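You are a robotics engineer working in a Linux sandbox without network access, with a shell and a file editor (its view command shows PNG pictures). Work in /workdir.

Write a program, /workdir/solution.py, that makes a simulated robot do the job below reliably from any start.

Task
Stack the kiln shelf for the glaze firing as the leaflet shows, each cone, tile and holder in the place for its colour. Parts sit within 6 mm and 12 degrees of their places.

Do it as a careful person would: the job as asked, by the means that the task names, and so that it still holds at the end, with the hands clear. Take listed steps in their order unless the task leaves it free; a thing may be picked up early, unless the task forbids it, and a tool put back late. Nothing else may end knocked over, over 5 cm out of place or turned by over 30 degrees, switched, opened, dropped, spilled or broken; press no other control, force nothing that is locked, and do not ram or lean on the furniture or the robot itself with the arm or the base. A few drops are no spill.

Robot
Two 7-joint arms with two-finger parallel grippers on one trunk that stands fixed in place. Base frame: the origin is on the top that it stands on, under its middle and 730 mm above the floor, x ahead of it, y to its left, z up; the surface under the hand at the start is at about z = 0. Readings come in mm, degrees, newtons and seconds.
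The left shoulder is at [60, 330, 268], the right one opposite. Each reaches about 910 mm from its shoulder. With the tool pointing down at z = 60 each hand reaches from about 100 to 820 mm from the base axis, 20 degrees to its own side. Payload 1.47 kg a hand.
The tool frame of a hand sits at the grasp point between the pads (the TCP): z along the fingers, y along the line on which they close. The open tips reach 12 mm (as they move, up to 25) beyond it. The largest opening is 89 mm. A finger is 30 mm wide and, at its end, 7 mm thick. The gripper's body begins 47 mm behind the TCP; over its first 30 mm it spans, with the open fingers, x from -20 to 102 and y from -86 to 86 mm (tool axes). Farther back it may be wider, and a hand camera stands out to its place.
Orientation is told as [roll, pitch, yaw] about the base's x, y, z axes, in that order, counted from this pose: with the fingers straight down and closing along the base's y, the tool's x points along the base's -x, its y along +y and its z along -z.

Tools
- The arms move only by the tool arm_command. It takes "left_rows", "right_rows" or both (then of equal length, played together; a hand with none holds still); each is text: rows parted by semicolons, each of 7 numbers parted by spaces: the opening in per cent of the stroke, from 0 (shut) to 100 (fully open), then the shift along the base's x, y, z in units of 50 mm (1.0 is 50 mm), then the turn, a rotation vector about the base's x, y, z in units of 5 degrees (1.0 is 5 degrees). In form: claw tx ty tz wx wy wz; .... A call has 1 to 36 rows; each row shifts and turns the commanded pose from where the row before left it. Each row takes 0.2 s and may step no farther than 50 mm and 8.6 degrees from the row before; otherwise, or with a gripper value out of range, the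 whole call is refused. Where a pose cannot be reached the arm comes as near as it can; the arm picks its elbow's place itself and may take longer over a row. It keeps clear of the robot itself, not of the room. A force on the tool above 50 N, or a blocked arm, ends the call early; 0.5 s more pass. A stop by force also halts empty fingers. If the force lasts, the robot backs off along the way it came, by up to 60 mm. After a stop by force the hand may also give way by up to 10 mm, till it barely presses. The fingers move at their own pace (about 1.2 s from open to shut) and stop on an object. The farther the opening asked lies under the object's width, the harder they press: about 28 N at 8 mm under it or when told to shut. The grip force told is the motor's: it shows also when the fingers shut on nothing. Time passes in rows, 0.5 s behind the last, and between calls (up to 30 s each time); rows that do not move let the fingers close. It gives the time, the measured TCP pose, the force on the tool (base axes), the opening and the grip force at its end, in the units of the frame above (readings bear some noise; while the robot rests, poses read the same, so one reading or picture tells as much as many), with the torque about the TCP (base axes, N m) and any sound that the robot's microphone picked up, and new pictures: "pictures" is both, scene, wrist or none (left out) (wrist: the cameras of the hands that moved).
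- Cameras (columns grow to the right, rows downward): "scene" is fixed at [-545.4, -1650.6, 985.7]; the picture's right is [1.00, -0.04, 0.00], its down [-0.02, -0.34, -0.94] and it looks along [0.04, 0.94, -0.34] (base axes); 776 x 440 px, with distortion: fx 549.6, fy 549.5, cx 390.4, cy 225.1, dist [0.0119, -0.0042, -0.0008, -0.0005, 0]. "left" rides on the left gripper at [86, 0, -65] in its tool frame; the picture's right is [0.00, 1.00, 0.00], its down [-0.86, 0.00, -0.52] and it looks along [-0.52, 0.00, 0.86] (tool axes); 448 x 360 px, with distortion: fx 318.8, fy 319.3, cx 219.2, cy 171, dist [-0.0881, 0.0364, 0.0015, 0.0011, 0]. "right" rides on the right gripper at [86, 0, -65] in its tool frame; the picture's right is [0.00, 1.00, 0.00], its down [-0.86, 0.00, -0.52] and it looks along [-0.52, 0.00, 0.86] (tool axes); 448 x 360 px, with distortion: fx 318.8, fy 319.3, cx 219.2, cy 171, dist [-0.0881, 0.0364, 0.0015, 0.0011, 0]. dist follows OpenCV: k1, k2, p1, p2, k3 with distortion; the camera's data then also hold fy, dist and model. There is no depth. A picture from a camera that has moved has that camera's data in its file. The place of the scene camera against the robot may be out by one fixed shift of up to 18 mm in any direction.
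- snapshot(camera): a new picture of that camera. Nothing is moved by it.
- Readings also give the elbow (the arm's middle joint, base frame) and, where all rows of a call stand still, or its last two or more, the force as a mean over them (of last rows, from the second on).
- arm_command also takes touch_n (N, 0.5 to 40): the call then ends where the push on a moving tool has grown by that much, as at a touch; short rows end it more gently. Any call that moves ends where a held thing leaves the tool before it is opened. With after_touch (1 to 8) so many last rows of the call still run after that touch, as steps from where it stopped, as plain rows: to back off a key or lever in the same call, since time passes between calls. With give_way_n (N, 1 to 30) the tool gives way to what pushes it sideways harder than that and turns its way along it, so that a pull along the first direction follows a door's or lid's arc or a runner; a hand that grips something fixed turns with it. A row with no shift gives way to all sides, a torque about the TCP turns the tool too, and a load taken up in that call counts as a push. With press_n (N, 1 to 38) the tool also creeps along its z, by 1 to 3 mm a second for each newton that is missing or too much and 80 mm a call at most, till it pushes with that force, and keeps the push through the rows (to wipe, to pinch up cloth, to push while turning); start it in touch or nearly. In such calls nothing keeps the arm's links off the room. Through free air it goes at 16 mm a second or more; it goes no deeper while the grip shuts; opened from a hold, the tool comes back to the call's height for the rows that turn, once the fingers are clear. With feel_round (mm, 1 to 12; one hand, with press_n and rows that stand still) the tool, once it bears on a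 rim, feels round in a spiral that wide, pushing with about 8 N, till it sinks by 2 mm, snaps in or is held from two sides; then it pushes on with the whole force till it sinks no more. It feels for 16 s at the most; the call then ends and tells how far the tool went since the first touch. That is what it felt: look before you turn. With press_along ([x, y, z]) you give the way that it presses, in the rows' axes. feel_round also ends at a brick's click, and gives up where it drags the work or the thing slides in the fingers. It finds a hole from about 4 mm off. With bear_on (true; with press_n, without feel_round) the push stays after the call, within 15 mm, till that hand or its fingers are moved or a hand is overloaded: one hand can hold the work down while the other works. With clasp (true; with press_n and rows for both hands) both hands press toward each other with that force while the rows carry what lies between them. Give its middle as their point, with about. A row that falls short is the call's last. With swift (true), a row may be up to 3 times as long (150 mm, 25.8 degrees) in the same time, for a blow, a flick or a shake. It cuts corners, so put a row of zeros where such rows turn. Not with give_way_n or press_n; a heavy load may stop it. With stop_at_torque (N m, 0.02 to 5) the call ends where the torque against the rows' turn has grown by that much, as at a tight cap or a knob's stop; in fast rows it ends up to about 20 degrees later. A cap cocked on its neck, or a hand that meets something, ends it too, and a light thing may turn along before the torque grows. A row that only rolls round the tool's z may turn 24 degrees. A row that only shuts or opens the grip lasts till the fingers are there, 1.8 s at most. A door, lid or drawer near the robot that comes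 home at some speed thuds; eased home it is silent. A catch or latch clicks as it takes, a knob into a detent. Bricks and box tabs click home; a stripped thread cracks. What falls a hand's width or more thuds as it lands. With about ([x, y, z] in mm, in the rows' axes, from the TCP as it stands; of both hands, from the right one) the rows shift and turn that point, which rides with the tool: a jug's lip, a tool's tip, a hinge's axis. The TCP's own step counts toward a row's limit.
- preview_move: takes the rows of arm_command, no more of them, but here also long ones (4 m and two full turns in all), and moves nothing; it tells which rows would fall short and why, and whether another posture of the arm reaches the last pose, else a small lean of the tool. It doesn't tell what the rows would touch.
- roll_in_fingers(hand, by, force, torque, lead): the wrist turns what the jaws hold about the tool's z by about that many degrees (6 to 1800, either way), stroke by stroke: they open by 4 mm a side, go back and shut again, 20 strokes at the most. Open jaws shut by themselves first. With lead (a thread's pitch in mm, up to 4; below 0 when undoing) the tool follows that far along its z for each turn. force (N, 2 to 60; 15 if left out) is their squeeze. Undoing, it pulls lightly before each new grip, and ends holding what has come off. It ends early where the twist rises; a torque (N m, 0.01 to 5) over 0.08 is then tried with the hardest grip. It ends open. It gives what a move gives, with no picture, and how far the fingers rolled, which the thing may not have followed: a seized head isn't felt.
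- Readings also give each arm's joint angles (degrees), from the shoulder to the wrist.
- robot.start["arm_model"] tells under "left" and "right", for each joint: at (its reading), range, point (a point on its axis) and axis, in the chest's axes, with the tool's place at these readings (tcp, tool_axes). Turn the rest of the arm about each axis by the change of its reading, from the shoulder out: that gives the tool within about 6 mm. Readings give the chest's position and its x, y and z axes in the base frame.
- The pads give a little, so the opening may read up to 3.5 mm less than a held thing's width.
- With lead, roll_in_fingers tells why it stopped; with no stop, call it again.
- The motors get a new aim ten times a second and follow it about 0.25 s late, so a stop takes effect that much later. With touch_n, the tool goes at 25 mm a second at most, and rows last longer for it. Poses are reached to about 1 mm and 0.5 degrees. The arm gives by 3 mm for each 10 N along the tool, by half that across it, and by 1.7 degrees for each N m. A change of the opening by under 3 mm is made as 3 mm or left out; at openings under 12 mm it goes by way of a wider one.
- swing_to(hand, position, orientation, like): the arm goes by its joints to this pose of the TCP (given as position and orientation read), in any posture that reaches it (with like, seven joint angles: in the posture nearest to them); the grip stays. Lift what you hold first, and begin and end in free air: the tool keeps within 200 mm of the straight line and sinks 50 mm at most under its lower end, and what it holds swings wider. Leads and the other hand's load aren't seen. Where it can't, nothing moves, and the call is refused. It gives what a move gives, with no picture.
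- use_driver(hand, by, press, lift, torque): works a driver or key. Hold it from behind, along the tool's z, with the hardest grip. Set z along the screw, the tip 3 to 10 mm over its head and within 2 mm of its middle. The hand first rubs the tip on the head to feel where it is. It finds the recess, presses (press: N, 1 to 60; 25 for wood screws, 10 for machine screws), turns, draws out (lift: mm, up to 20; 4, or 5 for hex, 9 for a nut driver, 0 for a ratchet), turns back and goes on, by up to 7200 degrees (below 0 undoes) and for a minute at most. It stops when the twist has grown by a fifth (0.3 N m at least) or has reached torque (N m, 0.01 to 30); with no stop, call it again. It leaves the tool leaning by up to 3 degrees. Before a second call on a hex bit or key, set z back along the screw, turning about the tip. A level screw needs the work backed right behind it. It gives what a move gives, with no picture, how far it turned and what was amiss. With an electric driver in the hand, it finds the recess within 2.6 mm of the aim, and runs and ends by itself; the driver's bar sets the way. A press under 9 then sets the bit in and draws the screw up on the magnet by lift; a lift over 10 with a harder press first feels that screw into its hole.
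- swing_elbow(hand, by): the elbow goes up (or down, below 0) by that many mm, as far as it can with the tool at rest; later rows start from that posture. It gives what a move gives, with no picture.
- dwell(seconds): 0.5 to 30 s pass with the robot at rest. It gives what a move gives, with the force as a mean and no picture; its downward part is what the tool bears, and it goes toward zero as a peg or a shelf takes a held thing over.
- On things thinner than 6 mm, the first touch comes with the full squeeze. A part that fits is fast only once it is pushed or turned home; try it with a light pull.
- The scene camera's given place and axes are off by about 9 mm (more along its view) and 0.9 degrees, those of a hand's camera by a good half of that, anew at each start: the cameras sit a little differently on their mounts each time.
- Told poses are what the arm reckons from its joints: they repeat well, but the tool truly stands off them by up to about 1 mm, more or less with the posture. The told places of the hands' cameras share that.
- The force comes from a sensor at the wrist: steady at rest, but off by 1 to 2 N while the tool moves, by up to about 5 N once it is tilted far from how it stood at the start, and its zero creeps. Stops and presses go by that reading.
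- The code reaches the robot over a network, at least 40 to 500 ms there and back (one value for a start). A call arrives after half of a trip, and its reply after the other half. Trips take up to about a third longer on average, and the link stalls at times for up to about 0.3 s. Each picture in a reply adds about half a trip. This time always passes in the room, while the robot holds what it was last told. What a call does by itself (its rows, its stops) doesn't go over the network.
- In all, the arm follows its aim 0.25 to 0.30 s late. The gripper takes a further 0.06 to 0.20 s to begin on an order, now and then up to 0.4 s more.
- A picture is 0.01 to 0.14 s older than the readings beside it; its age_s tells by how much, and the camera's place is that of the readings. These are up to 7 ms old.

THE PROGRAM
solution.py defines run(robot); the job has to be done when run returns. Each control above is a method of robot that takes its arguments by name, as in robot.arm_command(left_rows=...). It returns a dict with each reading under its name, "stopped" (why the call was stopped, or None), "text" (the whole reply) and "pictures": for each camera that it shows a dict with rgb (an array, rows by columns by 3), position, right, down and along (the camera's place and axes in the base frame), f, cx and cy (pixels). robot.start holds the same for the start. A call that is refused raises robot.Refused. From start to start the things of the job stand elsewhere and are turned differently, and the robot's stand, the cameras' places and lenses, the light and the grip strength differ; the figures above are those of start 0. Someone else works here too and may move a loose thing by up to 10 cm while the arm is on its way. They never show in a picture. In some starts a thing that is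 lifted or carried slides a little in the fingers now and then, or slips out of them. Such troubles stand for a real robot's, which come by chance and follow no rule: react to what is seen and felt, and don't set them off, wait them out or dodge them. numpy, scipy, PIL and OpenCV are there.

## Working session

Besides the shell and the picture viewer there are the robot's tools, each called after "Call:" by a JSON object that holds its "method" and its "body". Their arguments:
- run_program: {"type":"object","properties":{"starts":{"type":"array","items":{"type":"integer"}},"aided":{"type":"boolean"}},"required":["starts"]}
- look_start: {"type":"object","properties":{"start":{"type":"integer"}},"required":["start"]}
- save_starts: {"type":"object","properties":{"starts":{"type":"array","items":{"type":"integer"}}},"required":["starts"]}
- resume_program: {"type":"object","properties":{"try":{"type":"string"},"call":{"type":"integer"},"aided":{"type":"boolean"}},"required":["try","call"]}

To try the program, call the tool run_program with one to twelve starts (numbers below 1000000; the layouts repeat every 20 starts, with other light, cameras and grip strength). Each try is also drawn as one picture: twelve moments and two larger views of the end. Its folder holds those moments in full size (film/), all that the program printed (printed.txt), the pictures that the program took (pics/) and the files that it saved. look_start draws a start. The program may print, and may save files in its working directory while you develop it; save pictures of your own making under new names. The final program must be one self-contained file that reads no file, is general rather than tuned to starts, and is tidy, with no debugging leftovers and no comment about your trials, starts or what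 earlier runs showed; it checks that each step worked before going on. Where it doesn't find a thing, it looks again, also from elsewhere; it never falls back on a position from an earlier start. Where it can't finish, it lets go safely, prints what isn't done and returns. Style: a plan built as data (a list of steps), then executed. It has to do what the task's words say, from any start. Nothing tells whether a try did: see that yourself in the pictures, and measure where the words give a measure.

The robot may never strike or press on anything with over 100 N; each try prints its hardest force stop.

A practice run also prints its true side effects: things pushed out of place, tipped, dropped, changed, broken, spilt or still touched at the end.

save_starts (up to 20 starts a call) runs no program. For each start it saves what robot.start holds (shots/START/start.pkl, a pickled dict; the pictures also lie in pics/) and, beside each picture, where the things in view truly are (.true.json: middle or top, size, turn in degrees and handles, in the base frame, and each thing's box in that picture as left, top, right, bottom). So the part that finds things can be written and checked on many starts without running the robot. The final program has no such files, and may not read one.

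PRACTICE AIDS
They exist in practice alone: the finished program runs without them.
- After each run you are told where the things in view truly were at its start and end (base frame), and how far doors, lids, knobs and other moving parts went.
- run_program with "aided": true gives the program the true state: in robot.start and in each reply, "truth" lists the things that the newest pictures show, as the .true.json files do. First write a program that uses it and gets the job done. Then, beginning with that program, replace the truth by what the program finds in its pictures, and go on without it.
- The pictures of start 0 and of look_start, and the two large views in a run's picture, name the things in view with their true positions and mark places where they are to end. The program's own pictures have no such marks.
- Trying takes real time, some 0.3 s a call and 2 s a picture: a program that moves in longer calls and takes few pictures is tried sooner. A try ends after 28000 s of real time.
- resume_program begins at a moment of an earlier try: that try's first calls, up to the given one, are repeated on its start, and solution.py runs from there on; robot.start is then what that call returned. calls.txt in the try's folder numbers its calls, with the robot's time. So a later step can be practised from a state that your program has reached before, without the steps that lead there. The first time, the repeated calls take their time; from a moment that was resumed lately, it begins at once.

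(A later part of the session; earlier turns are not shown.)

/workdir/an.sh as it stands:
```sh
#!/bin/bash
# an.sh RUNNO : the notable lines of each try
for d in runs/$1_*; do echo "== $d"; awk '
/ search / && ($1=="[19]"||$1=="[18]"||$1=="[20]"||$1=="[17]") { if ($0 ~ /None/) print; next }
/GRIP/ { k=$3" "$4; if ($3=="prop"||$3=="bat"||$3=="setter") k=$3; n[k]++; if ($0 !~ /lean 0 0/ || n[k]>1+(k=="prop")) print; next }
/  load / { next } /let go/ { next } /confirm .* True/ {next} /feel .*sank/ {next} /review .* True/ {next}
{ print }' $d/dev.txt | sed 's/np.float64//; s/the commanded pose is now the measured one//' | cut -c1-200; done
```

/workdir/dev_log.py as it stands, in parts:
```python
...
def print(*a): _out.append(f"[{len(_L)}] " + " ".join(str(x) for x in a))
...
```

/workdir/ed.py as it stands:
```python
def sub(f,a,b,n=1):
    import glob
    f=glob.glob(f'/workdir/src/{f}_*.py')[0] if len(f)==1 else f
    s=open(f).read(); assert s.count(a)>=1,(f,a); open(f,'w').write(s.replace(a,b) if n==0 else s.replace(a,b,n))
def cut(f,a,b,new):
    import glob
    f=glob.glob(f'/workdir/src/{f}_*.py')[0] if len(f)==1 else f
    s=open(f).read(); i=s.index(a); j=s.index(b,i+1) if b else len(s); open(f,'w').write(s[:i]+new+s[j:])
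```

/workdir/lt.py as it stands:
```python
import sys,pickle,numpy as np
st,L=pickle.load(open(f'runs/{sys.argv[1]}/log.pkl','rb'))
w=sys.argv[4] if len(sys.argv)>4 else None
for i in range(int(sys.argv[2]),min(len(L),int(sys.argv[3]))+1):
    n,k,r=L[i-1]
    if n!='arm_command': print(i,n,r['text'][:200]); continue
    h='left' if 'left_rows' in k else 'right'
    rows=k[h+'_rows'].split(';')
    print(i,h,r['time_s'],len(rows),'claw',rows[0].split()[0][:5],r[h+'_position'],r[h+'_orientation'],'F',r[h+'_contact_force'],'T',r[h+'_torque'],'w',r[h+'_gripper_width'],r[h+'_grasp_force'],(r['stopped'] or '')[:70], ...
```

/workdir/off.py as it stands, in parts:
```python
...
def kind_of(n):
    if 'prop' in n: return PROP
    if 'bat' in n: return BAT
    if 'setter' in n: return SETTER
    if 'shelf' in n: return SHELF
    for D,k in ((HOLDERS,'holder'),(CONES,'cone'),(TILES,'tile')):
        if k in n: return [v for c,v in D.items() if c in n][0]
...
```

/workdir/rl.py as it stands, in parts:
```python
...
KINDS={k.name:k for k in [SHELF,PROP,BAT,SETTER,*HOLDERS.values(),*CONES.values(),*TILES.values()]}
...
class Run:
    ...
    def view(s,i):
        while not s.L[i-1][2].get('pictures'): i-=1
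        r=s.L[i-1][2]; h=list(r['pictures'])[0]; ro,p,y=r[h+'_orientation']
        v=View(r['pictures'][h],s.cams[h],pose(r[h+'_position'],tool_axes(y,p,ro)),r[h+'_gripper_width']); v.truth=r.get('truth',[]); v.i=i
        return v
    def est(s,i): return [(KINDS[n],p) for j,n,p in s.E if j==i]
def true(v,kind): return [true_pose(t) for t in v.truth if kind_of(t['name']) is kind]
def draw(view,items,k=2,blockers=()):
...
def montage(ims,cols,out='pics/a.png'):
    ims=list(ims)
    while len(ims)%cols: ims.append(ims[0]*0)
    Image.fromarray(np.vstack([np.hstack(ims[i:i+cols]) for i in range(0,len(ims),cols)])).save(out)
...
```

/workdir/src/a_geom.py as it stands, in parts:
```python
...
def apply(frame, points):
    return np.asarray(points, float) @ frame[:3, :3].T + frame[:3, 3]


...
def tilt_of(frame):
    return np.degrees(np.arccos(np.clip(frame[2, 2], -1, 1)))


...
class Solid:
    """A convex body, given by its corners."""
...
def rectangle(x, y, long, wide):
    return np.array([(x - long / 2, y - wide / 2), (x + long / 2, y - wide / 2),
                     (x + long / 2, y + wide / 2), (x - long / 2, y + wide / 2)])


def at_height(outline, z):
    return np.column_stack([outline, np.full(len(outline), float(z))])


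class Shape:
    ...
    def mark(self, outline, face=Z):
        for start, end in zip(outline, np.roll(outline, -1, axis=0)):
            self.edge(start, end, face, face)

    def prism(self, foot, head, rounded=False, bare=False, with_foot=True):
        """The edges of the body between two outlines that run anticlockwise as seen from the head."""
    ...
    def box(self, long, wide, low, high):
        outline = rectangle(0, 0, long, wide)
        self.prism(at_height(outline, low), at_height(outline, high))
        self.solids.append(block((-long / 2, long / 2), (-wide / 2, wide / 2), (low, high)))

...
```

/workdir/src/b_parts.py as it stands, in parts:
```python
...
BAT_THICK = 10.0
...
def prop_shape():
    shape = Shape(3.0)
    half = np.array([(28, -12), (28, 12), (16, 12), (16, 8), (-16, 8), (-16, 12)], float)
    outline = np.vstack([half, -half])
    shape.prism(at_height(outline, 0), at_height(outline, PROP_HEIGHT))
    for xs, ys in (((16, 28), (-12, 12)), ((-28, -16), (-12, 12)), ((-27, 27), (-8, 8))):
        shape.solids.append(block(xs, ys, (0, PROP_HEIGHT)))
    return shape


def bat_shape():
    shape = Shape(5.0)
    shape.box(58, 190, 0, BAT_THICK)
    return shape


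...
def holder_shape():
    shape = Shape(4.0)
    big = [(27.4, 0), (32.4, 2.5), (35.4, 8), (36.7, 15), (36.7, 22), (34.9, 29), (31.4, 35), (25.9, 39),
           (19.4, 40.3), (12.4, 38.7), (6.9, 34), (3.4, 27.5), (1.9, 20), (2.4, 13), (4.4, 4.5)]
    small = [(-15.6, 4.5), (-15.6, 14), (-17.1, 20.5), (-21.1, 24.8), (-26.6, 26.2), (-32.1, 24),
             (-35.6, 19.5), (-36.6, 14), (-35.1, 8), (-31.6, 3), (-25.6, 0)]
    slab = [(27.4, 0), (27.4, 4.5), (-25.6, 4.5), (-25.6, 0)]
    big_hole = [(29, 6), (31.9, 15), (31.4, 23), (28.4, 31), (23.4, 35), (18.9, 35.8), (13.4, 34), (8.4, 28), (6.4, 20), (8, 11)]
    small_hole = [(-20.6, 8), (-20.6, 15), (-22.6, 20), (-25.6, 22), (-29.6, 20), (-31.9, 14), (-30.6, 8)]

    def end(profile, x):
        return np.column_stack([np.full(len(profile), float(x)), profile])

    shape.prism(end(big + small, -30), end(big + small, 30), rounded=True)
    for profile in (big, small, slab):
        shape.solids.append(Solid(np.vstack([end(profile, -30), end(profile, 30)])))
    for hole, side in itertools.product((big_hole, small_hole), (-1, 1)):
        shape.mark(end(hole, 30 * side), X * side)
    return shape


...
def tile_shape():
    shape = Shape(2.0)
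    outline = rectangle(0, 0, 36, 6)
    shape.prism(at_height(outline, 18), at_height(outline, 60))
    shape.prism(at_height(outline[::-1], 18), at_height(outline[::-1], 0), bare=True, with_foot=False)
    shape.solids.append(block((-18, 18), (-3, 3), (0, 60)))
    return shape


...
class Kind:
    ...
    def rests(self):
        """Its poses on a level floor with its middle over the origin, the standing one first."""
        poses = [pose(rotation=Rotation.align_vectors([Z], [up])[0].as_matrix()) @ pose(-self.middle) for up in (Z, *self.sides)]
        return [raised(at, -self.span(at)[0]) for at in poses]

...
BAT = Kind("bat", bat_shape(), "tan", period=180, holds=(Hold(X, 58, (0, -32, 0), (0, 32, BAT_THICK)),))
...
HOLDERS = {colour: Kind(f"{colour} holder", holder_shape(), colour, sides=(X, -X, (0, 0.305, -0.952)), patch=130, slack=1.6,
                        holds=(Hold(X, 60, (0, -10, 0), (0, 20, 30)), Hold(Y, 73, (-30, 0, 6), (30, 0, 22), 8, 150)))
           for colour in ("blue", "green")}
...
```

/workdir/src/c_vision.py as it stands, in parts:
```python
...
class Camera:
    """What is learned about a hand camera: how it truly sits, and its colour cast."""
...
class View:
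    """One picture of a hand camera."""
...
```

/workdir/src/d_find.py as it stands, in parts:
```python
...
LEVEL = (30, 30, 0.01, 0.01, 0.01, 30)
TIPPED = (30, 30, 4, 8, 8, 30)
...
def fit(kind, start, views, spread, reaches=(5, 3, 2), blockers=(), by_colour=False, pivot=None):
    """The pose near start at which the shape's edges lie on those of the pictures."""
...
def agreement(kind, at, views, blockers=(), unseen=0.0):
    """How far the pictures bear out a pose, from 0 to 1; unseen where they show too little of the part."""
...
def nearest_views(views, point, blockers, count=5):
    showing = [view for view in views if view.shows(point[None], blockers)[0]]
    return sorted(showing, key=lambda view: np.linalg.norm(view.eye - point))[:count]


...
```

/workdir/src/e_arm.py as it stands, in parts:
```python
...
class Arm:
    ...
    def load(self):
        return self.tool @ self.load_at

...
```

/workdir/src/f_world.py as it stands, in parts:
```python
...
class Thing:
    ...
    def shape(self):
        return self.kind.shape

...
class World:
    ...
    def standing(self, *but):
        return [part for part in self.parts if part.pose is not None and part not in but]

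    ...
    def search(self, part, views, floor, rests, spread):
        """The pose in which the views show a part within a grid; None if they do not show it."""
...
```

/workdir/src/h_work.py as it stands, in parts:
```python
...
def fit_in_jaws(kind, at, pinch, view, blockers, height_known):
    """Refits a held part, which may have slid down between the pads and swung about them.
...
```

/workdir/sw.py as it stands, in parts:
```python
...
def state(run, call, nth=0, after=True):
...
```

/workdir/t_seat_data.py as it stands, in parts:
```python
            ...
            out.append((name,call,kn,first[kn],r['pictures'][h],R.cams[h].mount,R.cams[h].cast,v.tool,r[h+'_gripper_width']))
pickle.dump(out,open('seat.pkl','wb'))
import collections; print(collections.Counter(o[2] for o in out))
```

```bash
cd /workdir && ./an.sh 024 | cut -c1-150
```

```text
== runs/024_start1013
[69]   SLID 0.84 w 59.5 [-0.1  0.6  3.3] 3.2 err [-0.1  1.2 -4. ] -0.5 tilt 3/0
[69]   carry interrupted
[86]   SLID 0.92 w 58.0 [ 1.  -0.9  2.2] 0.2 err [-0.7  2.5 -2.2] 0.0 tilt 0/0
[122] GRIP setter left w 45 yaw 125 90 lean -30 -30 to [297. 125.  24.] open 65.0 65.0 cost 12.6 cpu 31
[148] INJECTED DROP at row 5
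[149] Trouble: the left arm stopped: the held thing left the tool (injected)
[161] search yellow cone ((0.84), [278.0, -10.0, 45.0], 5, 0) err [-0.2  0.4 -0. ] 1.3 tilt 0/0
[164] GRIP yellow cone left w 15 yaw -175 -180 lean 0 0 to [297. 163.  33.] open 35.0 35.0 cost 2.8 cpu 36
[190] INJECTED DROP at row 1
[191] Trouble: the left arm stopped: the held thing left the tool (injected)
[203] search pink cone ((0.82), [230.0, -79.0, 45.0], 0, 0) err [-0.7  0.   0. ] -0.7 tilt 0/0
[205] GRIP pink cone right w 15 yaw -90 -90 lean 0 0 to [296. 193.  33.] open 35.0 35.0 cost 3.7 cpu 40
[232] INJECTED DROP at row 5
[233] Trouble: the left arm stopped: the held thing left the tool (injected)
[245] search white cone ((0.81), [156.0, 18.0, 7.0], 11, 90) err [-0.8 -0.2 -0.5] -0.4 tilt 90/90
[248] GRIP white cone right w 15 yaw 11 -90 lean -15 75 to [ 418. -149.   12.] open 35.0 35.0 cost 14.3 cpu 57
[278] GRIP white cone right w 15 yaw 179 -90 lean 0 0 to [297. 131.  33.] open 35.0 35.0 cost 2.6 cpu 60
[305] INJECTED DROP at row 0
[306] Trouble: the right arm stopped: the held thing left the tool (injected)
[317] search blue tile ((0.73), [250.0, -140.0, 15.0], 39, 90) err [-0.8 -0.1 -0. ] -85.4 tilt 90/90
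[319] GRIP blue tile right w 36 yaw -51 -90 lean 75 -15 to [297.  95.  31.] open 56.0 56.0 cost 24.1 cpu 65
[372] The shelf is stacked.
[372] cpu 71 calls 372 troubles 4
== runs/024_start1014
[72]   SLID 0.85 w 59.2 [-1.1 -0.5  1.8] 6.3 err [-0.7 -2.  -2.5] 0.6 tilt 6/0
[72]   carry interrupted
[103] GRIP green holder right w 60 yaw -151 90 lean 8 15 to [412.  24.  89.] open 80.0 80.0 cost 6.4 cpu 22
[114]   SLID 0.81 w 59.5 [1.4 0.2 2.9] -0.8 err [-0.3  0.5 -1.7] -0.9 tilt 2/0
[114]   carry interrupted
[125] GRIP setter left w 45 yaw 154 90 lean -15 -15 to [297.  24.  24.] open 65.0 65.0 cost 5.5 cpu 25
[143] GRIP yellow cone left w 15 yaw 90 90 lean 15 15 to [297.  61.  33.] open 35.0 35.0 cost 7.8 cpu 26
[190] INJECTED DROP at row 2
[191] Trouble: the right arm stopped: the held thing left the tool (injected)
[203] search white cone ((0.88), [190.0, -110.0, 19.0], 8, 90) err [-0.7 -0.4 -0.5] 0.0 tilt 90/90
[206] GRIP white cone left w 15 yaw 8 90 lean -15 75 to [302. 202.  12.] open 35.0 35.0 cost 15.6 cpu 42
[227] GRIP white cone left w 15 yaw 180 90 lean 0 0 to [298.  31.  33.] open 35.0 35.0 cost 1.8 cpu 43
[241]   feel ['the left tool went since the first touch: [-0.4, -0.5, -0.2]'] None
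[254] INJECTED DROP at row 2
[255] Trouble: the right arm stopped: the held thing left the tool (injected)
[266] search blue tile ((0.88), [303.0, -201.0, 42.0], 179, 0) err [-0.4 -0.9 -0. ] -0.1 tilt 0/0
[269] GRIP blue tile left w 6 yaw 179 180 lean 0 0 to [298.  -7.  31.] open 26.0 14.0 cost 2.5 cpu 47
[314] The shelf is stacked.
[314] cpu 53 calls 314 troubles 2
== runs/024_start1016
[96] GRIP green holder right w 60 yaw -152 90 lean 19 0 to [413. -25.  89.] open 80.0 80.0 cost 3.3 cpu 21
[134] GRIP yellow cone left w 15 yaw 91 90 lean 30 30 to [299.  12.  33.] open 35.0 35.0 cost 10.2 cpu 25
[141] INJECTED DROP at row 2
[142] Trouble: the left arm stopped: the held thing left the tool (injected)
[153] search yellow cone ((0.78), [234.0, -281.0, 45.0], 4, 0) err [ 0.6 -0.4  0. ] -1.1 tilt 0/0
[157] GRIP yellow cone left w 15 yaw 94 90 lean 0 0 to [299.  12.  33.] open 35.0 35.0 cost 12.4 cpu 28
[179] GRIP pink cone left w 15 yaw 90 90 lean 15 15 to [299.  43.  33.] open 35.0 35.0 cost 6.4 cpu 29
[186] INJECTED DROP at row 4
[187] Trouble: the left arm stopped: the held thing left the tool (injected)
[198] search pink cone ((0.83), [238.0, -220.0, 45.0], -3, 0) err [ 0.1 -0.6 -0. ] -0.7 tilt 0/0
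[200] GRIP pink cone right w 15 yaw -93 -90 lean -15 -15 to [299.  43.  33.] open 35.0 35.0 cost 7.6 cpu 32
[247] INJECTED DROP at row 4
[248] Trouble: the right arm stopped: the held thing left the tool (injected)
[259] search blue tile ((0.86), [241.0, -155.0, 42.0], -180, 0) err [0.6 0.  0. ] 0.0 tilt 0/0
[262] GRIP blue tile right w 6 yaw -180 -180 lean 0 0 to [299. -55.  31.] open 26.0 20.0 cost 0.4 cpu 38
[286] INJECTED DROP at row 3
[287] Trouble: the right arm stopped: the held thing left the tool (injected)
[298] search green tile ((0.87), [314.0, -166.0, 42.0], 0, 0) err [ 0.9 -0.4 -0. ] -0.7 tilt 0/0
[300] GRIP green tile right w 6 yaw -180 -180 lean 0 0 to [299. -89.  31.] open 26.0 20.0 cost 0.4 cpu 43
[326] The shelf is stacked.
[326] cpu 45 calls 326 troubles 4
== runs/024_start1017
[66] INJECTED DROP at row 2
[67] Trouble: the right arm stopped: the held thing left the tool (injected)
[78] search green tile ((0.77), [317.0, -146.0, 42.0], 0, 0) err [-0.7 -0.8  0. ] 0.4 tilt 0/0
[80] GRIP green tile left w 6 yaw 0 180 lean 0 0 to [354. 191.  12.] open 26.0 26.0 cost 1.7 cpu 43
[122] GRIP blue holder right w 60 yaw -90 -90 lean 0 0 to [412.  25.  24.] open 80.0 80.0 cost 0.9 cpu 51
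[149]   SLID 0.85 w 58.1 [0.7 0.4 2.3] -0.2 err [-0.1 -0.4 -2.3] -0.0 tilt 0/0
[149]   carry interrupted
[181] GRIP setter right w 45 yaw -90 -90 lean 15 15 to [297.  25.  24.] open 65.0 65.0 cost 5.4 cpu 56
[200] GRIP yellow cone left w 15 yaw 92 90 lean 15 15 to [296.  62.  33.] open 35.0 35.0 cost 8.0 cpu 58
[207] INJECTED DROP at row 3
[208] Trouble: the left arm stopped: the held thing left the tool (injected)
[219] search yellow cone ((0.79), [246.0, -227.0, 45.0], -5, 0) err [-0.8 -0.3  0. ] -1.2 tilt 0/0
[221] GRIP yellow cone right w 15 yaw -95 -90 lean -15 -15 to [296.  61.  33.] open 29.0 35.0 cost 7.6 cpu 61
[272] INJECTED DROP at row 2
[273] Trouble: the right arm stopped: the held thing left the tool (injected)
[285] search white cone ((0.79), [189.0, -0.0, 16.0], -149, 72) err [-0.4 -0.5 -0.5] 1.9 tilt 72/73
[288] GRIP white cone left w 15 yaw 30 180 lean 42 -30 to [302. 275.  12.] open 29.0 35.0 cost 12.0 cpu 76
[319] GRIP white cone left w 15 yaw 89 90 lean 0 0 to [296.  31.  33.] open 35.0 35.0 cost 1.8 cpu 78
[334]   feel ['the left tool went since the first touch: [0.1, 0.0, -0.1]'] None
[349] INJECTED DROP at row 2
[350] Trouble: the right arm stopped: the held thing left the tool (injected)
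[361] search blue tile ((0.87), [307.0, -121.0, 42.0], 179, 0) err [-0.9 -1.1  0. ] -0.6 tilt 0/0
[364] GRIP blue tile right w 6 yaw 179 -180 lean 0 0 to [296.  -7.  31.] open 26.0 20.0 cost 0.4 cpu 83
[381] GRIP green tile left w 6 yaw -180 0 lean 0 0 to [296. -40.  31.] open 26.0 20.0 cost 0.4 cpu 85
[409] The shelf is stacked.
[409] cpu 89 calls 409 troubles 4
```

```bash
cd /workdir && grep -B3 -A3 SLID runs/024_start1013/dev.txt runs/024_start1014/dev.txt runs/024_start1017/dev.txt | cut -d/ -f3- | cut -c8-120 | grep -v "let go"; python - <<'E'
from rl import *
ims=[]
for R,c,kind in (('024_start1013',69,HOLDERS['blue']),('024_start1014',72,HOLDERS['blue']),('024_start1013',86,BAT),('024_start1017',149,BAT)):
    R=Run(R); v=R.view(c); t=true(v,kind)[0]
    pinch=apply(v.tool,(0,0,14))
    print(c,[round(x,2) if np.isscalar(x) else (x-t)[:3,3] for x in fit_in_jaws(kind,t,pinch,v,(),False)[:2]])
    ims+=[draw(v,[(kind.shaded,t)],2)[100:620,150:750],draw(v,[(k.shaded,p) for k,p in R.est(c)],2)[100:620,150:750]]
montage(ims,4)
E
```

```text
-[66]   load 0.73 w 59.5 [ 0.6  0.9 -0.4] 0.4 err [-0.1  0.  -0.1] 0.2 tilt 1/0
-[67]   load 0.62 w 59.5 [ 0.8  0.2 -0.4] -0.0 err [ 0.1  1.  -0. ] -0.7 tilt 0/0
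-[68]   load 0.74 w 59.5 [-0.3  0.7 -0.3] -0.2 err [-0.3  1.3 -0.8] 0.0 tilt 1/0
:[69]   SLID 0.84 w 59.5 [-0.1  0.6  3.3] 3.2 err [-0.1  1.2 -4. ] -0.5 tilt 3/0
-[69]   carry interrupted
-[71]   load 0.82 w 59.5 [-0.2  0.9  3.2] 3.6 err [-0.4  1.7 -3.6] -0.7 tilt 0/3
-[71]   load 0.82 w 59.5 [-0.2  0.9  3.2] 3.6 err [-0.4  1.7 -3.6] -0.7 tilt 0/3

-[77]   load shelf 0.84 err [-0.7  0.5  0. ] 0.1 tilt 0/0
-[80] GRIP bat left w 58 yaw -90 -90 lean 0 0 to [412. 126.  79.] open 78.0 78.0 cost 1.1 cpu 28
-[81]   confirm bat True 0.86 err [-1.1  1.6 -0. ] 0.1 tilt 0/0
:[86]   SLID 0.92 w 58.0 [ 1.  -0.9  2.2] 0.2 err [-0.7  2.5 -2.2] 0.0 tilt 0/0
-[88]   load 0.95 w 58.0 [ 1.  -0.6  2.2] 0.3 err [-0.4  1.7 -1.8] 0.0 tilt 0/0
-[89]   load 0.86 w 58.0 [ 1.  -0.1  2. ] 0.2 err [-0.8  2.3 -1.6] 0.0 tilt 0/0
-[90]   load 0.9 w 58.0 [ 1.  -0.9  2.1] 0.3 err [-0.6  2.3 -1.9] 0.1 tilt 0/1

-[69]   load 0.69 w 59.2 [-0.1  0.1  0. ] 0.1 err [-0.7 -0.5  0.4] 0.1 tilt 0/0
-[70]   load 0.72 w 59.2 [-0.5  0.  -0.1] -0.0 err [-1.2 -1.2 -0.4] 0.6 tilt 0/0
-[71]   load 0.72 w 59.2 [-0.4 -0.3 -0.2] 0.0 err [-0.6 -1.1 -0.4] -0.1 tilt 0/0
:[72]   SLID 0.85 w 59.2 [-1.1 -0.5  1.8] 6.3 err [-0.7 -2.  -2.5] 0.6 tilt 6/0
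-[72]   carry interrupted
-[74]   load 0.85 w 59.2 [-1.2 -0.6  2.1] 6.1 err [-0.  -2.3 -2.4] -0.4 tilt 0/6
-[74]   load 0.85 w 59.2 [-1.2 -0.6  2.1] 6.1 err [-0.  -2.3 -2.4] -0.4 tilt 0/6

-[111]   load 0.69 w 59.5 [2.1 0.1 0.8] 0.5 err [-0.3 -0.3  0.3] -1.4 tilt 12/11
-[112]   load 0.71 w 59.5 [ 2.  -0.1  0.7] 0.4 err [-0.2 -0.4 -0.4] -1.5 tilt 8/8
-[113]   load 0.76 w 59.5 [2.5 0.  1. ] 0.5 err [ 0.1 -0.4 -0.4] -1.5 tilt 4/3
:[114]   SLID 0.81 w 59.5 [1.4 0.2 2.9] -0.8 err [-0.3  0.5 -1.7] -0.9 tilt 2/0
-[114]   carry interrupted
-[116]   load 0.78 w 59.5 [ 1.4 -0.   2.7] -0.7 err [ 0.2 -0.3 -1.4] -0.9 tilt 0/1
-[116]   load 0.78 w 59.5 [ 1.4 -0.   2.7] -0.7 err [ 0.2 -0.3 -1.4] -0.9 tilt 0/1

-[141]   confirm bat True 0.94 err [-0.9  0.  -0. ] 0.0 tilt 0/0
-[146]   load 0.8 w 58.1 [ 0.8 -0.4  0.9] -0.6 err [-0.2  0.3 -0.6] -0.0 tilt 0/0
-[148]   load 0.79 w 58.1 [ 0.8 -0.3  0.9] -0.4 err [-0.6 -0.4 -1. ] 0.1 tilt 0/0
:[149]   SLID 0.85 w 58.1 [0.7 0.4 2.3] -0.2 err [-0.1 -0.4 -2.3] -0.0 tilt 0/0
-[149]   carry interrupted
-[151]   load 0.9 w 58.1 [0.7 0.6 2.2] -0.1 err [-0.1 -0.2 -1.5] 0.1 tilt 0/0
-[152]   load 0.88 w 58.1 [0.7 0.8 2.1] 0.0 err [-1.2  0.3 -2.1] 0.3 tilt 0/0
69 [np.float64(0.75), array([-1.26, -0.31,  0.  ])]
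72 [np.float64(0.73), array([-0.4 , -1.  ,  0.46])]
86 [np.float64(0.88), array([-0.79,  0.03, -2.18])]
149 [np.float64(0.8), array([ 0.12, -0.33, -2.36])]
```

View /workdir/pics/a.png

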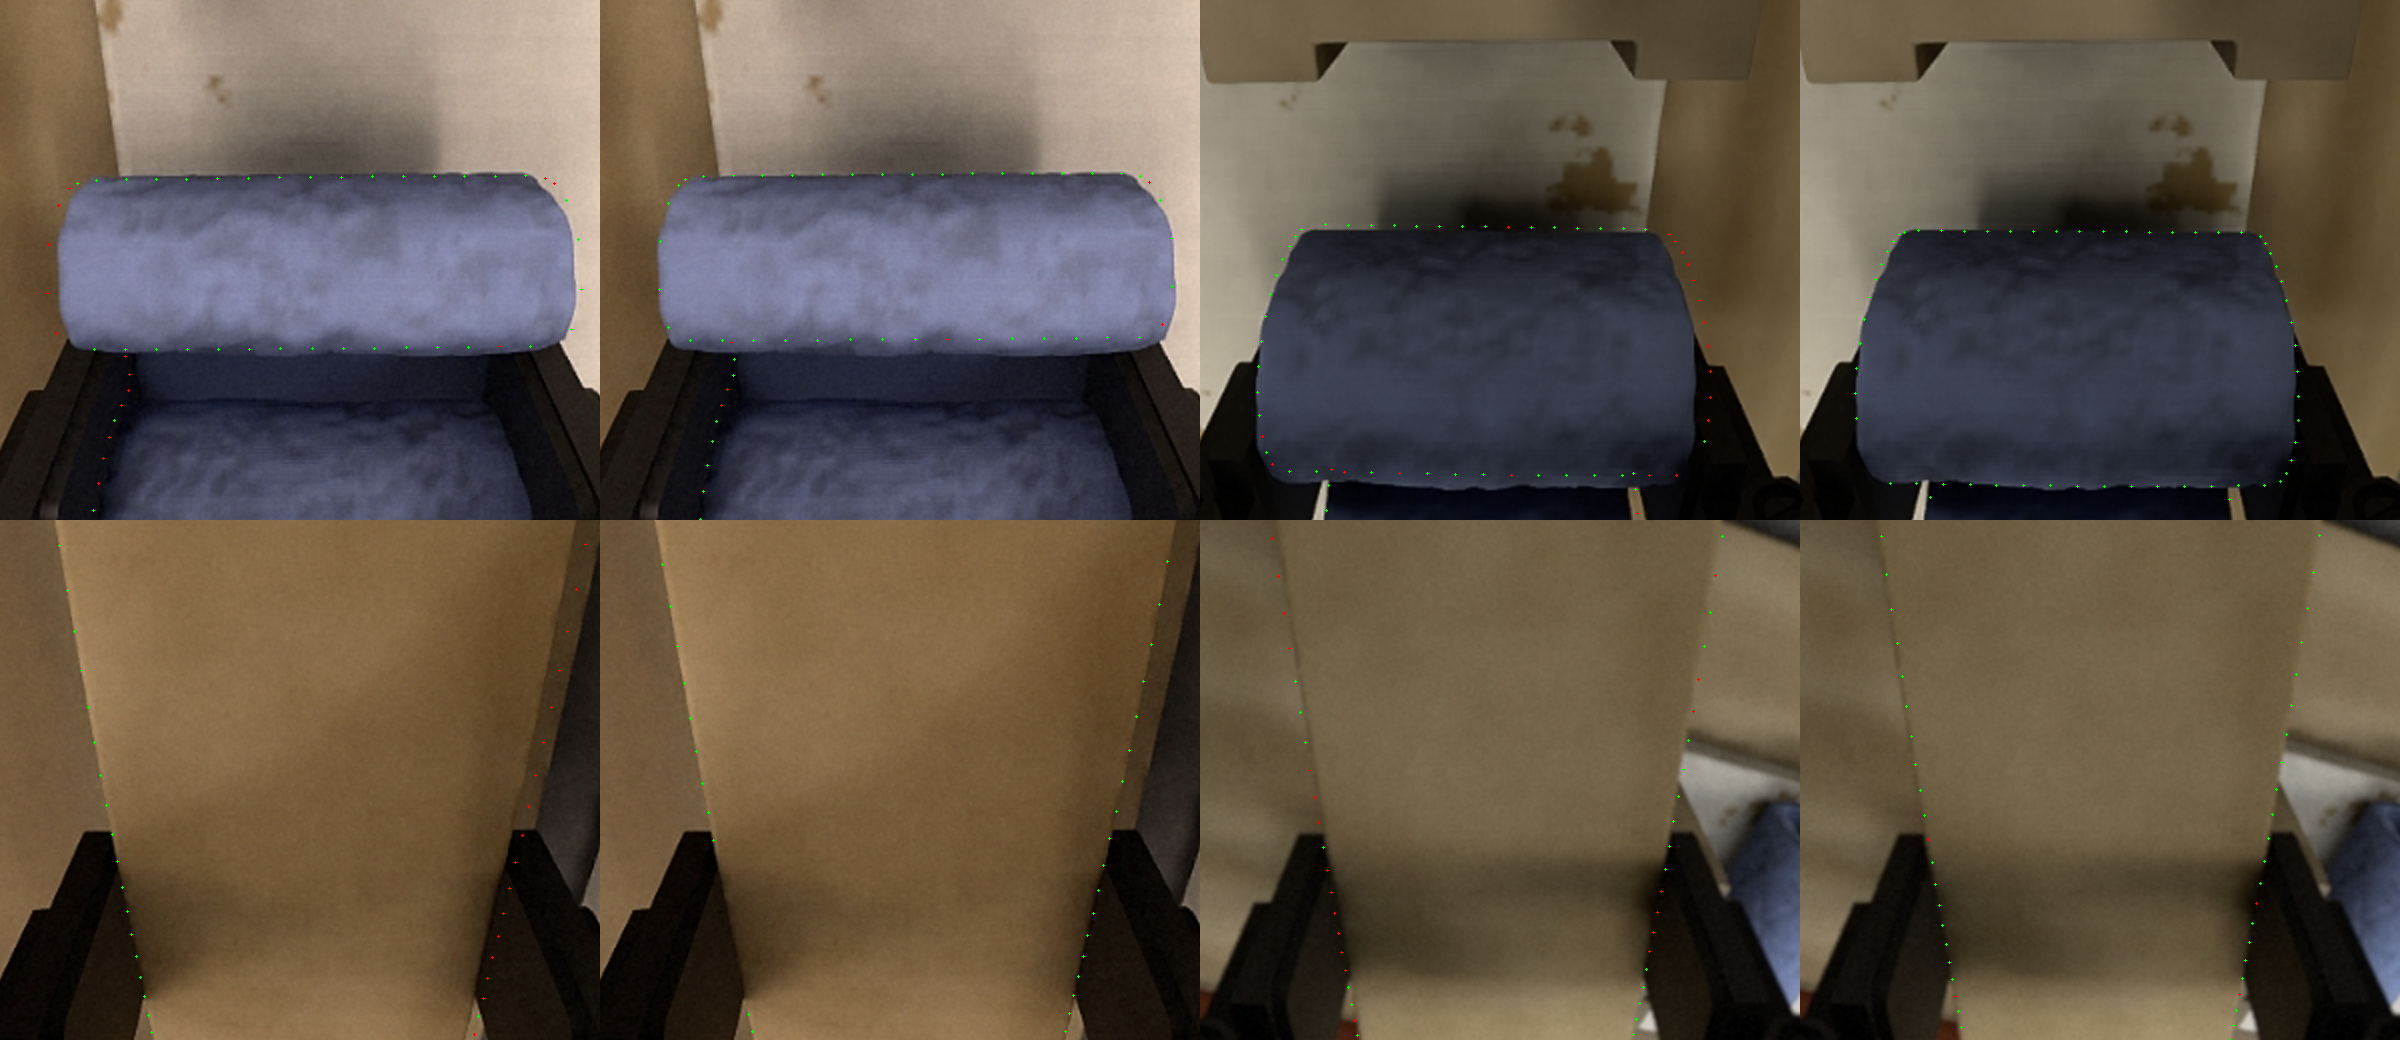

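```bash
cd /workdir && python t_seat_data.py >/dev/null && cat > t_w.py <<'E'
from rl import *
D=pickle.load(open('seat.pkl','rb'))
import copy
for kn,axis,full in (('bat',0,58),('holder',0,60),('setter',0,45),('prop',0,56),('tile',1,6),('cone',0,15)):
    rows=[d for d in D if kn in d[2]][::3][:60]; res={}
    V=[(View(d[4],Camera(d[5],d[6]),d[7],d[8]),d[7]@d[3],KINDS[d[2]]) for d in rows]
    for less in (-0.5,0,0.5,1,1.5,2):
        s=[]
        for v,at,kind in V:
            sh=copy.copy(kind.shape); sh.points=sh.points.copy(); sh.points[:,axis]*=(full-less)/full
            sh.solids=[Solid(so.corners*np.where(np.arange(3)==axis,(full-less)/full,1)) for so in sh.solids] if v is V[0][0] else keep
            keep=sh.solids
            k=replace(kind,shape=sh,colour='')
            m=fit(k,at,[v],(0.5,0.5,0.05,0.2,0.2,0.2),(3,2)); s.append(agreement(k,m,[v]))
        res[less]=round(np.mean(s),3)
    print(kn,len(V),{k:float(v) for k,v in res.items()})
E
python t_w.py
```

```text
bat 31 {-0.5: 0.581, 0: 0.742, 0.5: 0.814, 1: 0.723, 1.5: 0.584, 2: 0.518}
holder 60 {-0.5: 0.719, 0: 0.745, 0.5: 0.771, 1: 0.79, 1.5: 0.783, 2: 0.749}
setter 37 {-0.5: 0.839, 0: 0.924, 0.5: 0.87, 1: 0.717, 1.5: 0.625, 2: 0.644}
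prop 60 {-0.5: 0.713, 0: 0.765, 0.5: 0.789, 1: 0.745, 1.5: 0.665, 2: 0.621}
tile 60 {-0.5: 0.741, 0: 0.709, 0.5: 0.649, 1: 0.607, 1.5: 0.531, 2: 0.447}
cone 60 {-0.5: 0.819, 0: 0.838, 0.5: 0.8, 1: 0.729, 1.5: 0.622, 2: 0.547}
```

```bash
cd /workdir && python - <<'E'
from ed import *
sub('b',"shape.box(58, 190, 0, BAT_THICK)","shape.box(57.5, 189.5, 0, BAT_THICK)")
sub('b',"shape.prism(end(big + small, -30), end(big + small, 30), rounded=True)","shape.prism(end(big + small, -29.5), end(big + small, 29.5), rounded=True)")
sub('b',"np.vstack([end(profile, -30), end(profile, 30)])","np.vstack([end(profile, -29.5), end(profile, 29.5)])")
sub('b',"shape.mark(end(hole, 30 * side), X * side)","shape.mark(end(hole, 29.5 * side), X * side)")
sub('b',"[(28, -12), (28, 12), (16, 12), (16, 8), (-16, 8), (-16, 12)], float)","[(27.8, -12), (27.8, 12), (16, 12), (16, 8), (-16, 8), (-16, 12)])")
sub('b',"(((16, 28), (-12, 12)), ((-28, -16), (-12, 12)), ((-27, 27), (-8, 8)))","(((16, 27.8), (-12, 12)), ((-27.8, -16), (-12, 12)), ((-27, 27), (-8, 8)))")
sub('b',"""    outline = rectangle(0, 0, 36, 6)
    shape.prism(at_height(outline, 18), at_height(outline, 60))
    shape.prism(at_height(outline[::-1], 18), at_height(outline[::-1], 0), bare=True, with_foot=False)
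""","""    glazed, bare = rectangle(0, 0, 36.3, 6.4), rectangle(0, 0, 36, 6)[::-1]
    shape.prism(at_height(glazed, 18), at_height(glazed, 60))
    shape.prism(at_height(bare, 18), at_height(bare, 0), bare=True, with_foot=False)
""")
E
cat > t_s.py <<'E'
from sw import *
def truths(views,kind):
    return [(t['centre'],t['yaw'],t['tilt']) for t in views[0].truth if kind_of(t['name']) is kind]
if __name__=='__main__':
  ims=[]
  for a in sys.argv[2:]:
    run,call=a.split(':')[:2]; nth=int((a.split(':')+[0])[2])
    R,w,part,s,views,floor=state(run,int(call),nth,False)
    t=time.time(); at=w.world.search(part,views,floor,part.kind.rests[:s['rests']],TIPPED if s['spread']==TIPPED else LEVEL)
    print(a,part.kind.name,None if at is None else (apply(at,part.kind.middle).round(),round(tilt_of(at)),round(agreement(part.kind,at,nearest_views(views,apply(at,part.kind.middle),()),w.world.standing(part)),2)),'true',truths(views,part.kind),round(time.time()-t))
    T=truths(views,part.kind)
    for v in views[:int(sys.argv[1])]: ims.append(draw(v,[(part.kind,at)] if at is not None else [],1))
  if ims: montage(ims,4)
E
grep -n "search" runs/022_start2/dev.txt runs/022_start4/dev.txt runs/019_start5/dev.txt runs/02[01]_start5/dev.txt | grep -v "\[1[789]\]\|\[2[01]\]" | sed 's/np.float64//; s/runs.//; s/.dev.txt//' | cut -c1-150
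```

```text
022_start2:17:[41] search prop ((0.86), [383.0, 69.0, 39.0], -79, 0) err [-0.7  0.5 -0.5] -0.1 tilt 0/0
022_start2:50:[102] search blue holder ((0.68), [434.0, -253.0, 32.0], -166, 0) err [-0.2  1.5  6.2] 0.3 tilt 0/162
022_start2:72:[147] search bat ((0.79), [424.0, 165.0, 24.0], 146, 5) err [-1.3  0.5 -1.2] 0.1 tilt 5/5
022_start2:92:[189] search green holder ((0.85), [535.0, -131.0, 27.0], -171, 13) err [-0.3 -0.  -0.7] 0.3 tilt 13/14
022_start2:101:[219] search green holder ((0.8), [464.0, -257.0, 32.0], 91, 0) err [0.1 0.8 0.1] 0.1 tilt 0/0
022_start2:121:[261] search setter ((0.91), [174.0, -5.0, 16.0], 6, 14) err [-1.  -0.2 -1. ] -0.2 tilt 14/15
022_start2:139:[302] search yellow cone ((0.79), [237.0, -339.0, 45.0], 7, 0) err [-0.8  0.6  0. ] -0.1 tilt 0/0
022_start2:159:[345] search pink cone ((0.74), [278.0, -238.0, 19.0], 96, 90) err [ 0.5  0.2 -0.5] 92.3 tilt 90/90
022_start4:17:[41] search prop ((0.78), [366.0, 265.0, 39.0], 124, 0) err [ 0.9 -0.6 -0.5] 0.2 tilt 0/0
022_start4:49:[100] search blue holder ((0.76), [390.0, 150.0, 38.0], 14, 162) err [ 0.6 -0.9 -0.1] 180.0 tilt 162/162
022_start4:94:[177] search bat None 
022_start4:95:[198] search bat ((0.5), [484.0, -101.0, 6.0], 180, 0) err [  30.  -413.5  -21.5] -6.3 tilt 0/1
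022_start4:105:[222] search prop None 
022_start4:106:[244] search prop None 
022_start4:108:[253] search prop None 
022_start4:109:[274] search prop None 
022_start4:111:[283] search prop None 
022_start4:112:[304] search prop None 
022_start4:114:[313] search prop None 
022_start4:115:[335] search prop None 
022_start4:117:[344] search prop None 
022_start4:118:[365] search prop ((0.78), [411.0, 188.0, 36.0], -4, 90) err [ 1.  -0.7 -0. ] -3.7 tilt 90/90
022_start4:124:[381] search prop ((0.85), [411.0, 188.0, 36.0], -3, 90) err [ 1.  -0.6 -0. ] 71.5 tilt 90/90
022_start4:127:[391] search bat ((0.6), [484.0, -100.0, 7.0], 0, 1) err [  29.9 -413.4  -21.3] -6.0 tilt 1/1
022_start4:131:[408] search prop ((0.82), [411.0, 188.0, 36.0], 176, 90) err [ 1.  -0.7 -0. ] 71.5 tilt 90/90
022_start4:134:[417] search bat ((0.58), [484.0, -101.0, 7.0], 0, 1) err [  29.8 -413.5  -21.3] -6.1 tilt 1/1
022_start4:176:[486] search bat ((0.61), [484.0, -101.0, 6.0], 0, 1) err [  30.  -413.8  -22. ] -6.0 tilt 1/1
022_start4:195:[527] search prop None 
022_start4:196:[548] search prop None 
022_start4:198:[557] search prop ((0.82), [418.0, 182.0, 51.0], 0, 133) err [ 1.6 -0.7 -0.2] -1.5 tilt 133/132
022_start4:201:[567] search bat ((0.6), [484.0, -101.0, 6.0], 0, 2) err [  28.8 -413.5  -21.6] -7.1 tilt 2/1
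022_start4:205:[584] search prop None 
022_start4:206:[605] search prop None 
022_start4:208:[614] search prop None 
022_start4:209:[636] search prop None 
022_start4:211:[645] search prop None 
022_start4:212:[666] search prop None 
022_start4:214:[675] search prop ((0.83), [418.0, 182.0, 51.0], 0, 133) err [ 1.5 -0.7  0.1] -1.3 tilt 133/132
022_start4:217:[684] search bat ((0.61), [484.0, -101.0, 6.0], 0, 1) err [  28.8 -413.7  -21.7] -7.0 tilt 1/1
022_start4:221:[701] search prop None 
022_start4:222:[723] search prop None 
022_start4:224:[732] search prop None 
022_start4:225:[753] search prop None 
019_start5:27:[61] search prop ((0.49), [361.0, 67.0, 41.0], -2, 14) err [-1.  -6.5 -1.4] 0.6 tilt 14/27
019_start5:31:[77] search prop ((0.34), [361.0, 61.0, 39.0], -1, 0) err [ -1.  -11.7  -2.5] 1.7 tilt 0/27
019_start5:35:[90] search prop None 
019_start5:36:[111] search prop None 
019_start5:38:[120] search prop None 
019_start5:39:[142] search prop None 
019_start5:41:[151] search prop ((0.46), [361.0, 64.0, 41.0], -3, 10) err [-1.  -8.9 -0.8] 0.4 tilt 10/27
019_start5:45:[163] search prop ((0.49), [362.0, 64.0, 41.0], -3, 10) err [-0.3 -9.1 -0.6] 0.3 tilt 10/27
019_start5:49:[176] search prop None 
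019_start5:50:[197] search prop None 
019_start5:52:[206] search prop None 
019_start5:53:[228] search prop None 
021_start5:16:[43] search prop ((0.8), [332.0, 101.0, 39.0], 12, 0) err [-0.2 -0.4 -0.5] 0.4 tilt 0/0
021_start5:70:[135] search green holder ((0.83), [394.0, -215.0, 32.0], -23, 0) err [-1.4 -0.1  0.1] -0.5 tilt 0/0
```

```bash
cd /workdir && python - <<'E'
from sw import *
ims=[]
for run,call in (('022_start2',102),('022_start4',177),('022_start4',222),('022_start4',527)):
    R,w,part,s,views,floor=state(run,call)
    ims+=[draw(v,[],1) for v in views[:4]]
montage(ims,4)
E
python lt.py 022_start4 199 213 "kiln prop" | cut -c1-220; sed -n '/^\[19[89]\]/p;/^\[20[0-9]\]/p;/^\[21[0-4]\]/p' runs/022_start4/dev.txt | cut -c1-130
```

```text
199 right 498.3 12 claw 100.0 [300.0, -450.9, 330.4] [0.1, 0.0, -149.9] F [0.2, -0.5, -0.4] T [0.09, 0.04, -0.01] w 88.8 0.0  []
200 preview_move every row is in reach
201 left 502.6 17 claw 100.0 [417.0, 211.9, 158.1] [-0.2, 0.0, -99.0] F [0.2, -0.1, 0.4] T [-0.01, 0.03, 0.01] w 88.4 0.1  [([414.0, 201.0, 52.0], -99.0, 0), ([413.0, 44.0, 52.0], -90.0, 0)]
202 left 503.9 1 claw 85.48 [416.9, 211.9, 158.1] [-0.2, 0.0, -99.0] F [0.2, 0.1, 0.3] T [-0.04, 0.03, 0.01] w 76.4 0.1  []
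203 left 504.7 1 claw 85.48 [415.1, 198.5, 134.9] [-0.2, 0.0, -99.5] F [0.0, 0.1, 0.5] T [-0.02, 0.01, 0.01] w 76.4 0.1  []
204 left 508.3 15 claw 85.48 [414.9, 199.0, 67.1] [-0.2, 0.0, -99.5] F [-0.4, -0.2, 0.6] T [0.02, -0.06, 0.01] w 76.4 0.0  [([414.0, 201.0, 52.0], -99.0, 0), ([413.0, 44.0, 52.0], -90.0, 0)]
205 left 509.8 1 claw 53.99 [415.0, 198.9, 67.2] [-0.2, 0.0, -99.5] F [0.3, -0.1, 0.7] T [0.02, 0.0, 0.0] w 56.1 23.1  []
206 left 511.4 5 claw 53.99 [414.9, 198.7, 87.2] [-0.1, 0.0, -99.5] F [-0.2, 0.2, -0.8] T [-0.05, -0.03, 0.0] w 56.1 22.6  [([415.0, 201.0, 72.0], -99.0, 0), ([413.0, 44.0, 52.0], -90.0, 0)]
207 preview_move every row is in reach
208 left 513.3 5 claw 53.99 [413.5, 203.9, 86.8] [-0.2, -0.1, -90.4] F [0.0, -0.2, -1.1] T [0.01, 0.0, 0.0] w 56.1 22.3  [([413.0, 206.0, 71.0], -90.0, 0), ([413.0, 44.0, 52.0], -90.0, 0)]
209 left 515.2 7 claw 53.99 [413.9, 203.3, 77.3] [-0.2, -0.1, -90.5] F [-0.6, -0.5, 0.7] T [0.02, -0.04, 0.0] w 56.1 22.2 stopped in row 6 (left hand): the force on the tool changed by as much [([413.0, 205.0, 62.0], -90
210 left 516.9 1 claw 85.48 [413.9, 203.3, 77.2] [-0.2, -0.1, -90.5] F [-0.2, 0.0, 0.2] T [-0.01, -0.02, 0.01] w 75.6 0.1  []
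211 left 518.4 4 claw 85.48 [413.7, 203.3, 116.7] [-0.1, -0.1, -90.4] F [0.0, -0.3, 0.4] T [0.03, 0.0, 0.01] w 75.6 0.0  []
212 left 520.2 6 claw 100.0 [414.1, 221.9, 196.4] [0.0, 8.0, -90.5] F [-0.2, -0.1, 0.4] T [-0.01, -0.04, 0.0] w 88.4 0.1  [([410.0, 189.0, 36.0], 90.0, 90), ([413.0, 44.0, 52.0], -90.0, 0)]
213 left 523.9 15 claw 100.0 [431.5, 203.8, 195.8] [0.0, 7.9, 179.6] F [-0.1, -0.1, 0.4] T [0.01, 0.0, 0.0] w 88.4 0.1  [([410.0, 189.0, 36.0], 90.0, 90), ([413.0, 44.0, 52.0], -90.0, 0)]
[198] search bat (np.float64(0.5), [484.0, -101.0, 6.0], 180, 0) err [  30.  -413.5  -21.5] -6.3 tilt 0/1
[198]   load shelf 0.79 err [ 0.8 -0.9  0. ] -0.0 tilt 0/0
[200] GRIP prop left w 56 yaw -99 -90 lean 0 0 to [414. 204.  24.] open 76.0 76.0 cost 0.4 cpu 49
[201]   confirm prop True 0.72 err [ 1.2 -1.2 -0.4] -0.2 tilt 0/0
[206]   load 0.74 w 56.1 [ 0.4  0.  -1.2] 0.3 err [-0.  -1.8 -0.3] -0.5 tilt 0/0
[208]   load 0.69 w 56.1 [ 0.3  0.1 -1.1] 0.1 err [ 0.5 -1.8  0.2] -0.4 tilt 0/0
[208]   load 0.69 w 56.1 [ 0.3  0.1 -1.1] 0.1 err [ 0.5 -1.8  0.2] -0.4 tilt 0/0
[209]   load 0.36 w 56.1 [0.3 0.1 9. ] 0.5 err [  0.9  -1.3 -10.5] -0.5 tilt 0/0
[209]   let go [0. 0. 0.]
[213]   confirm prop False 0.18 err [ 3.8 14.9 15.5] -0.0 tilt 0/90
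```

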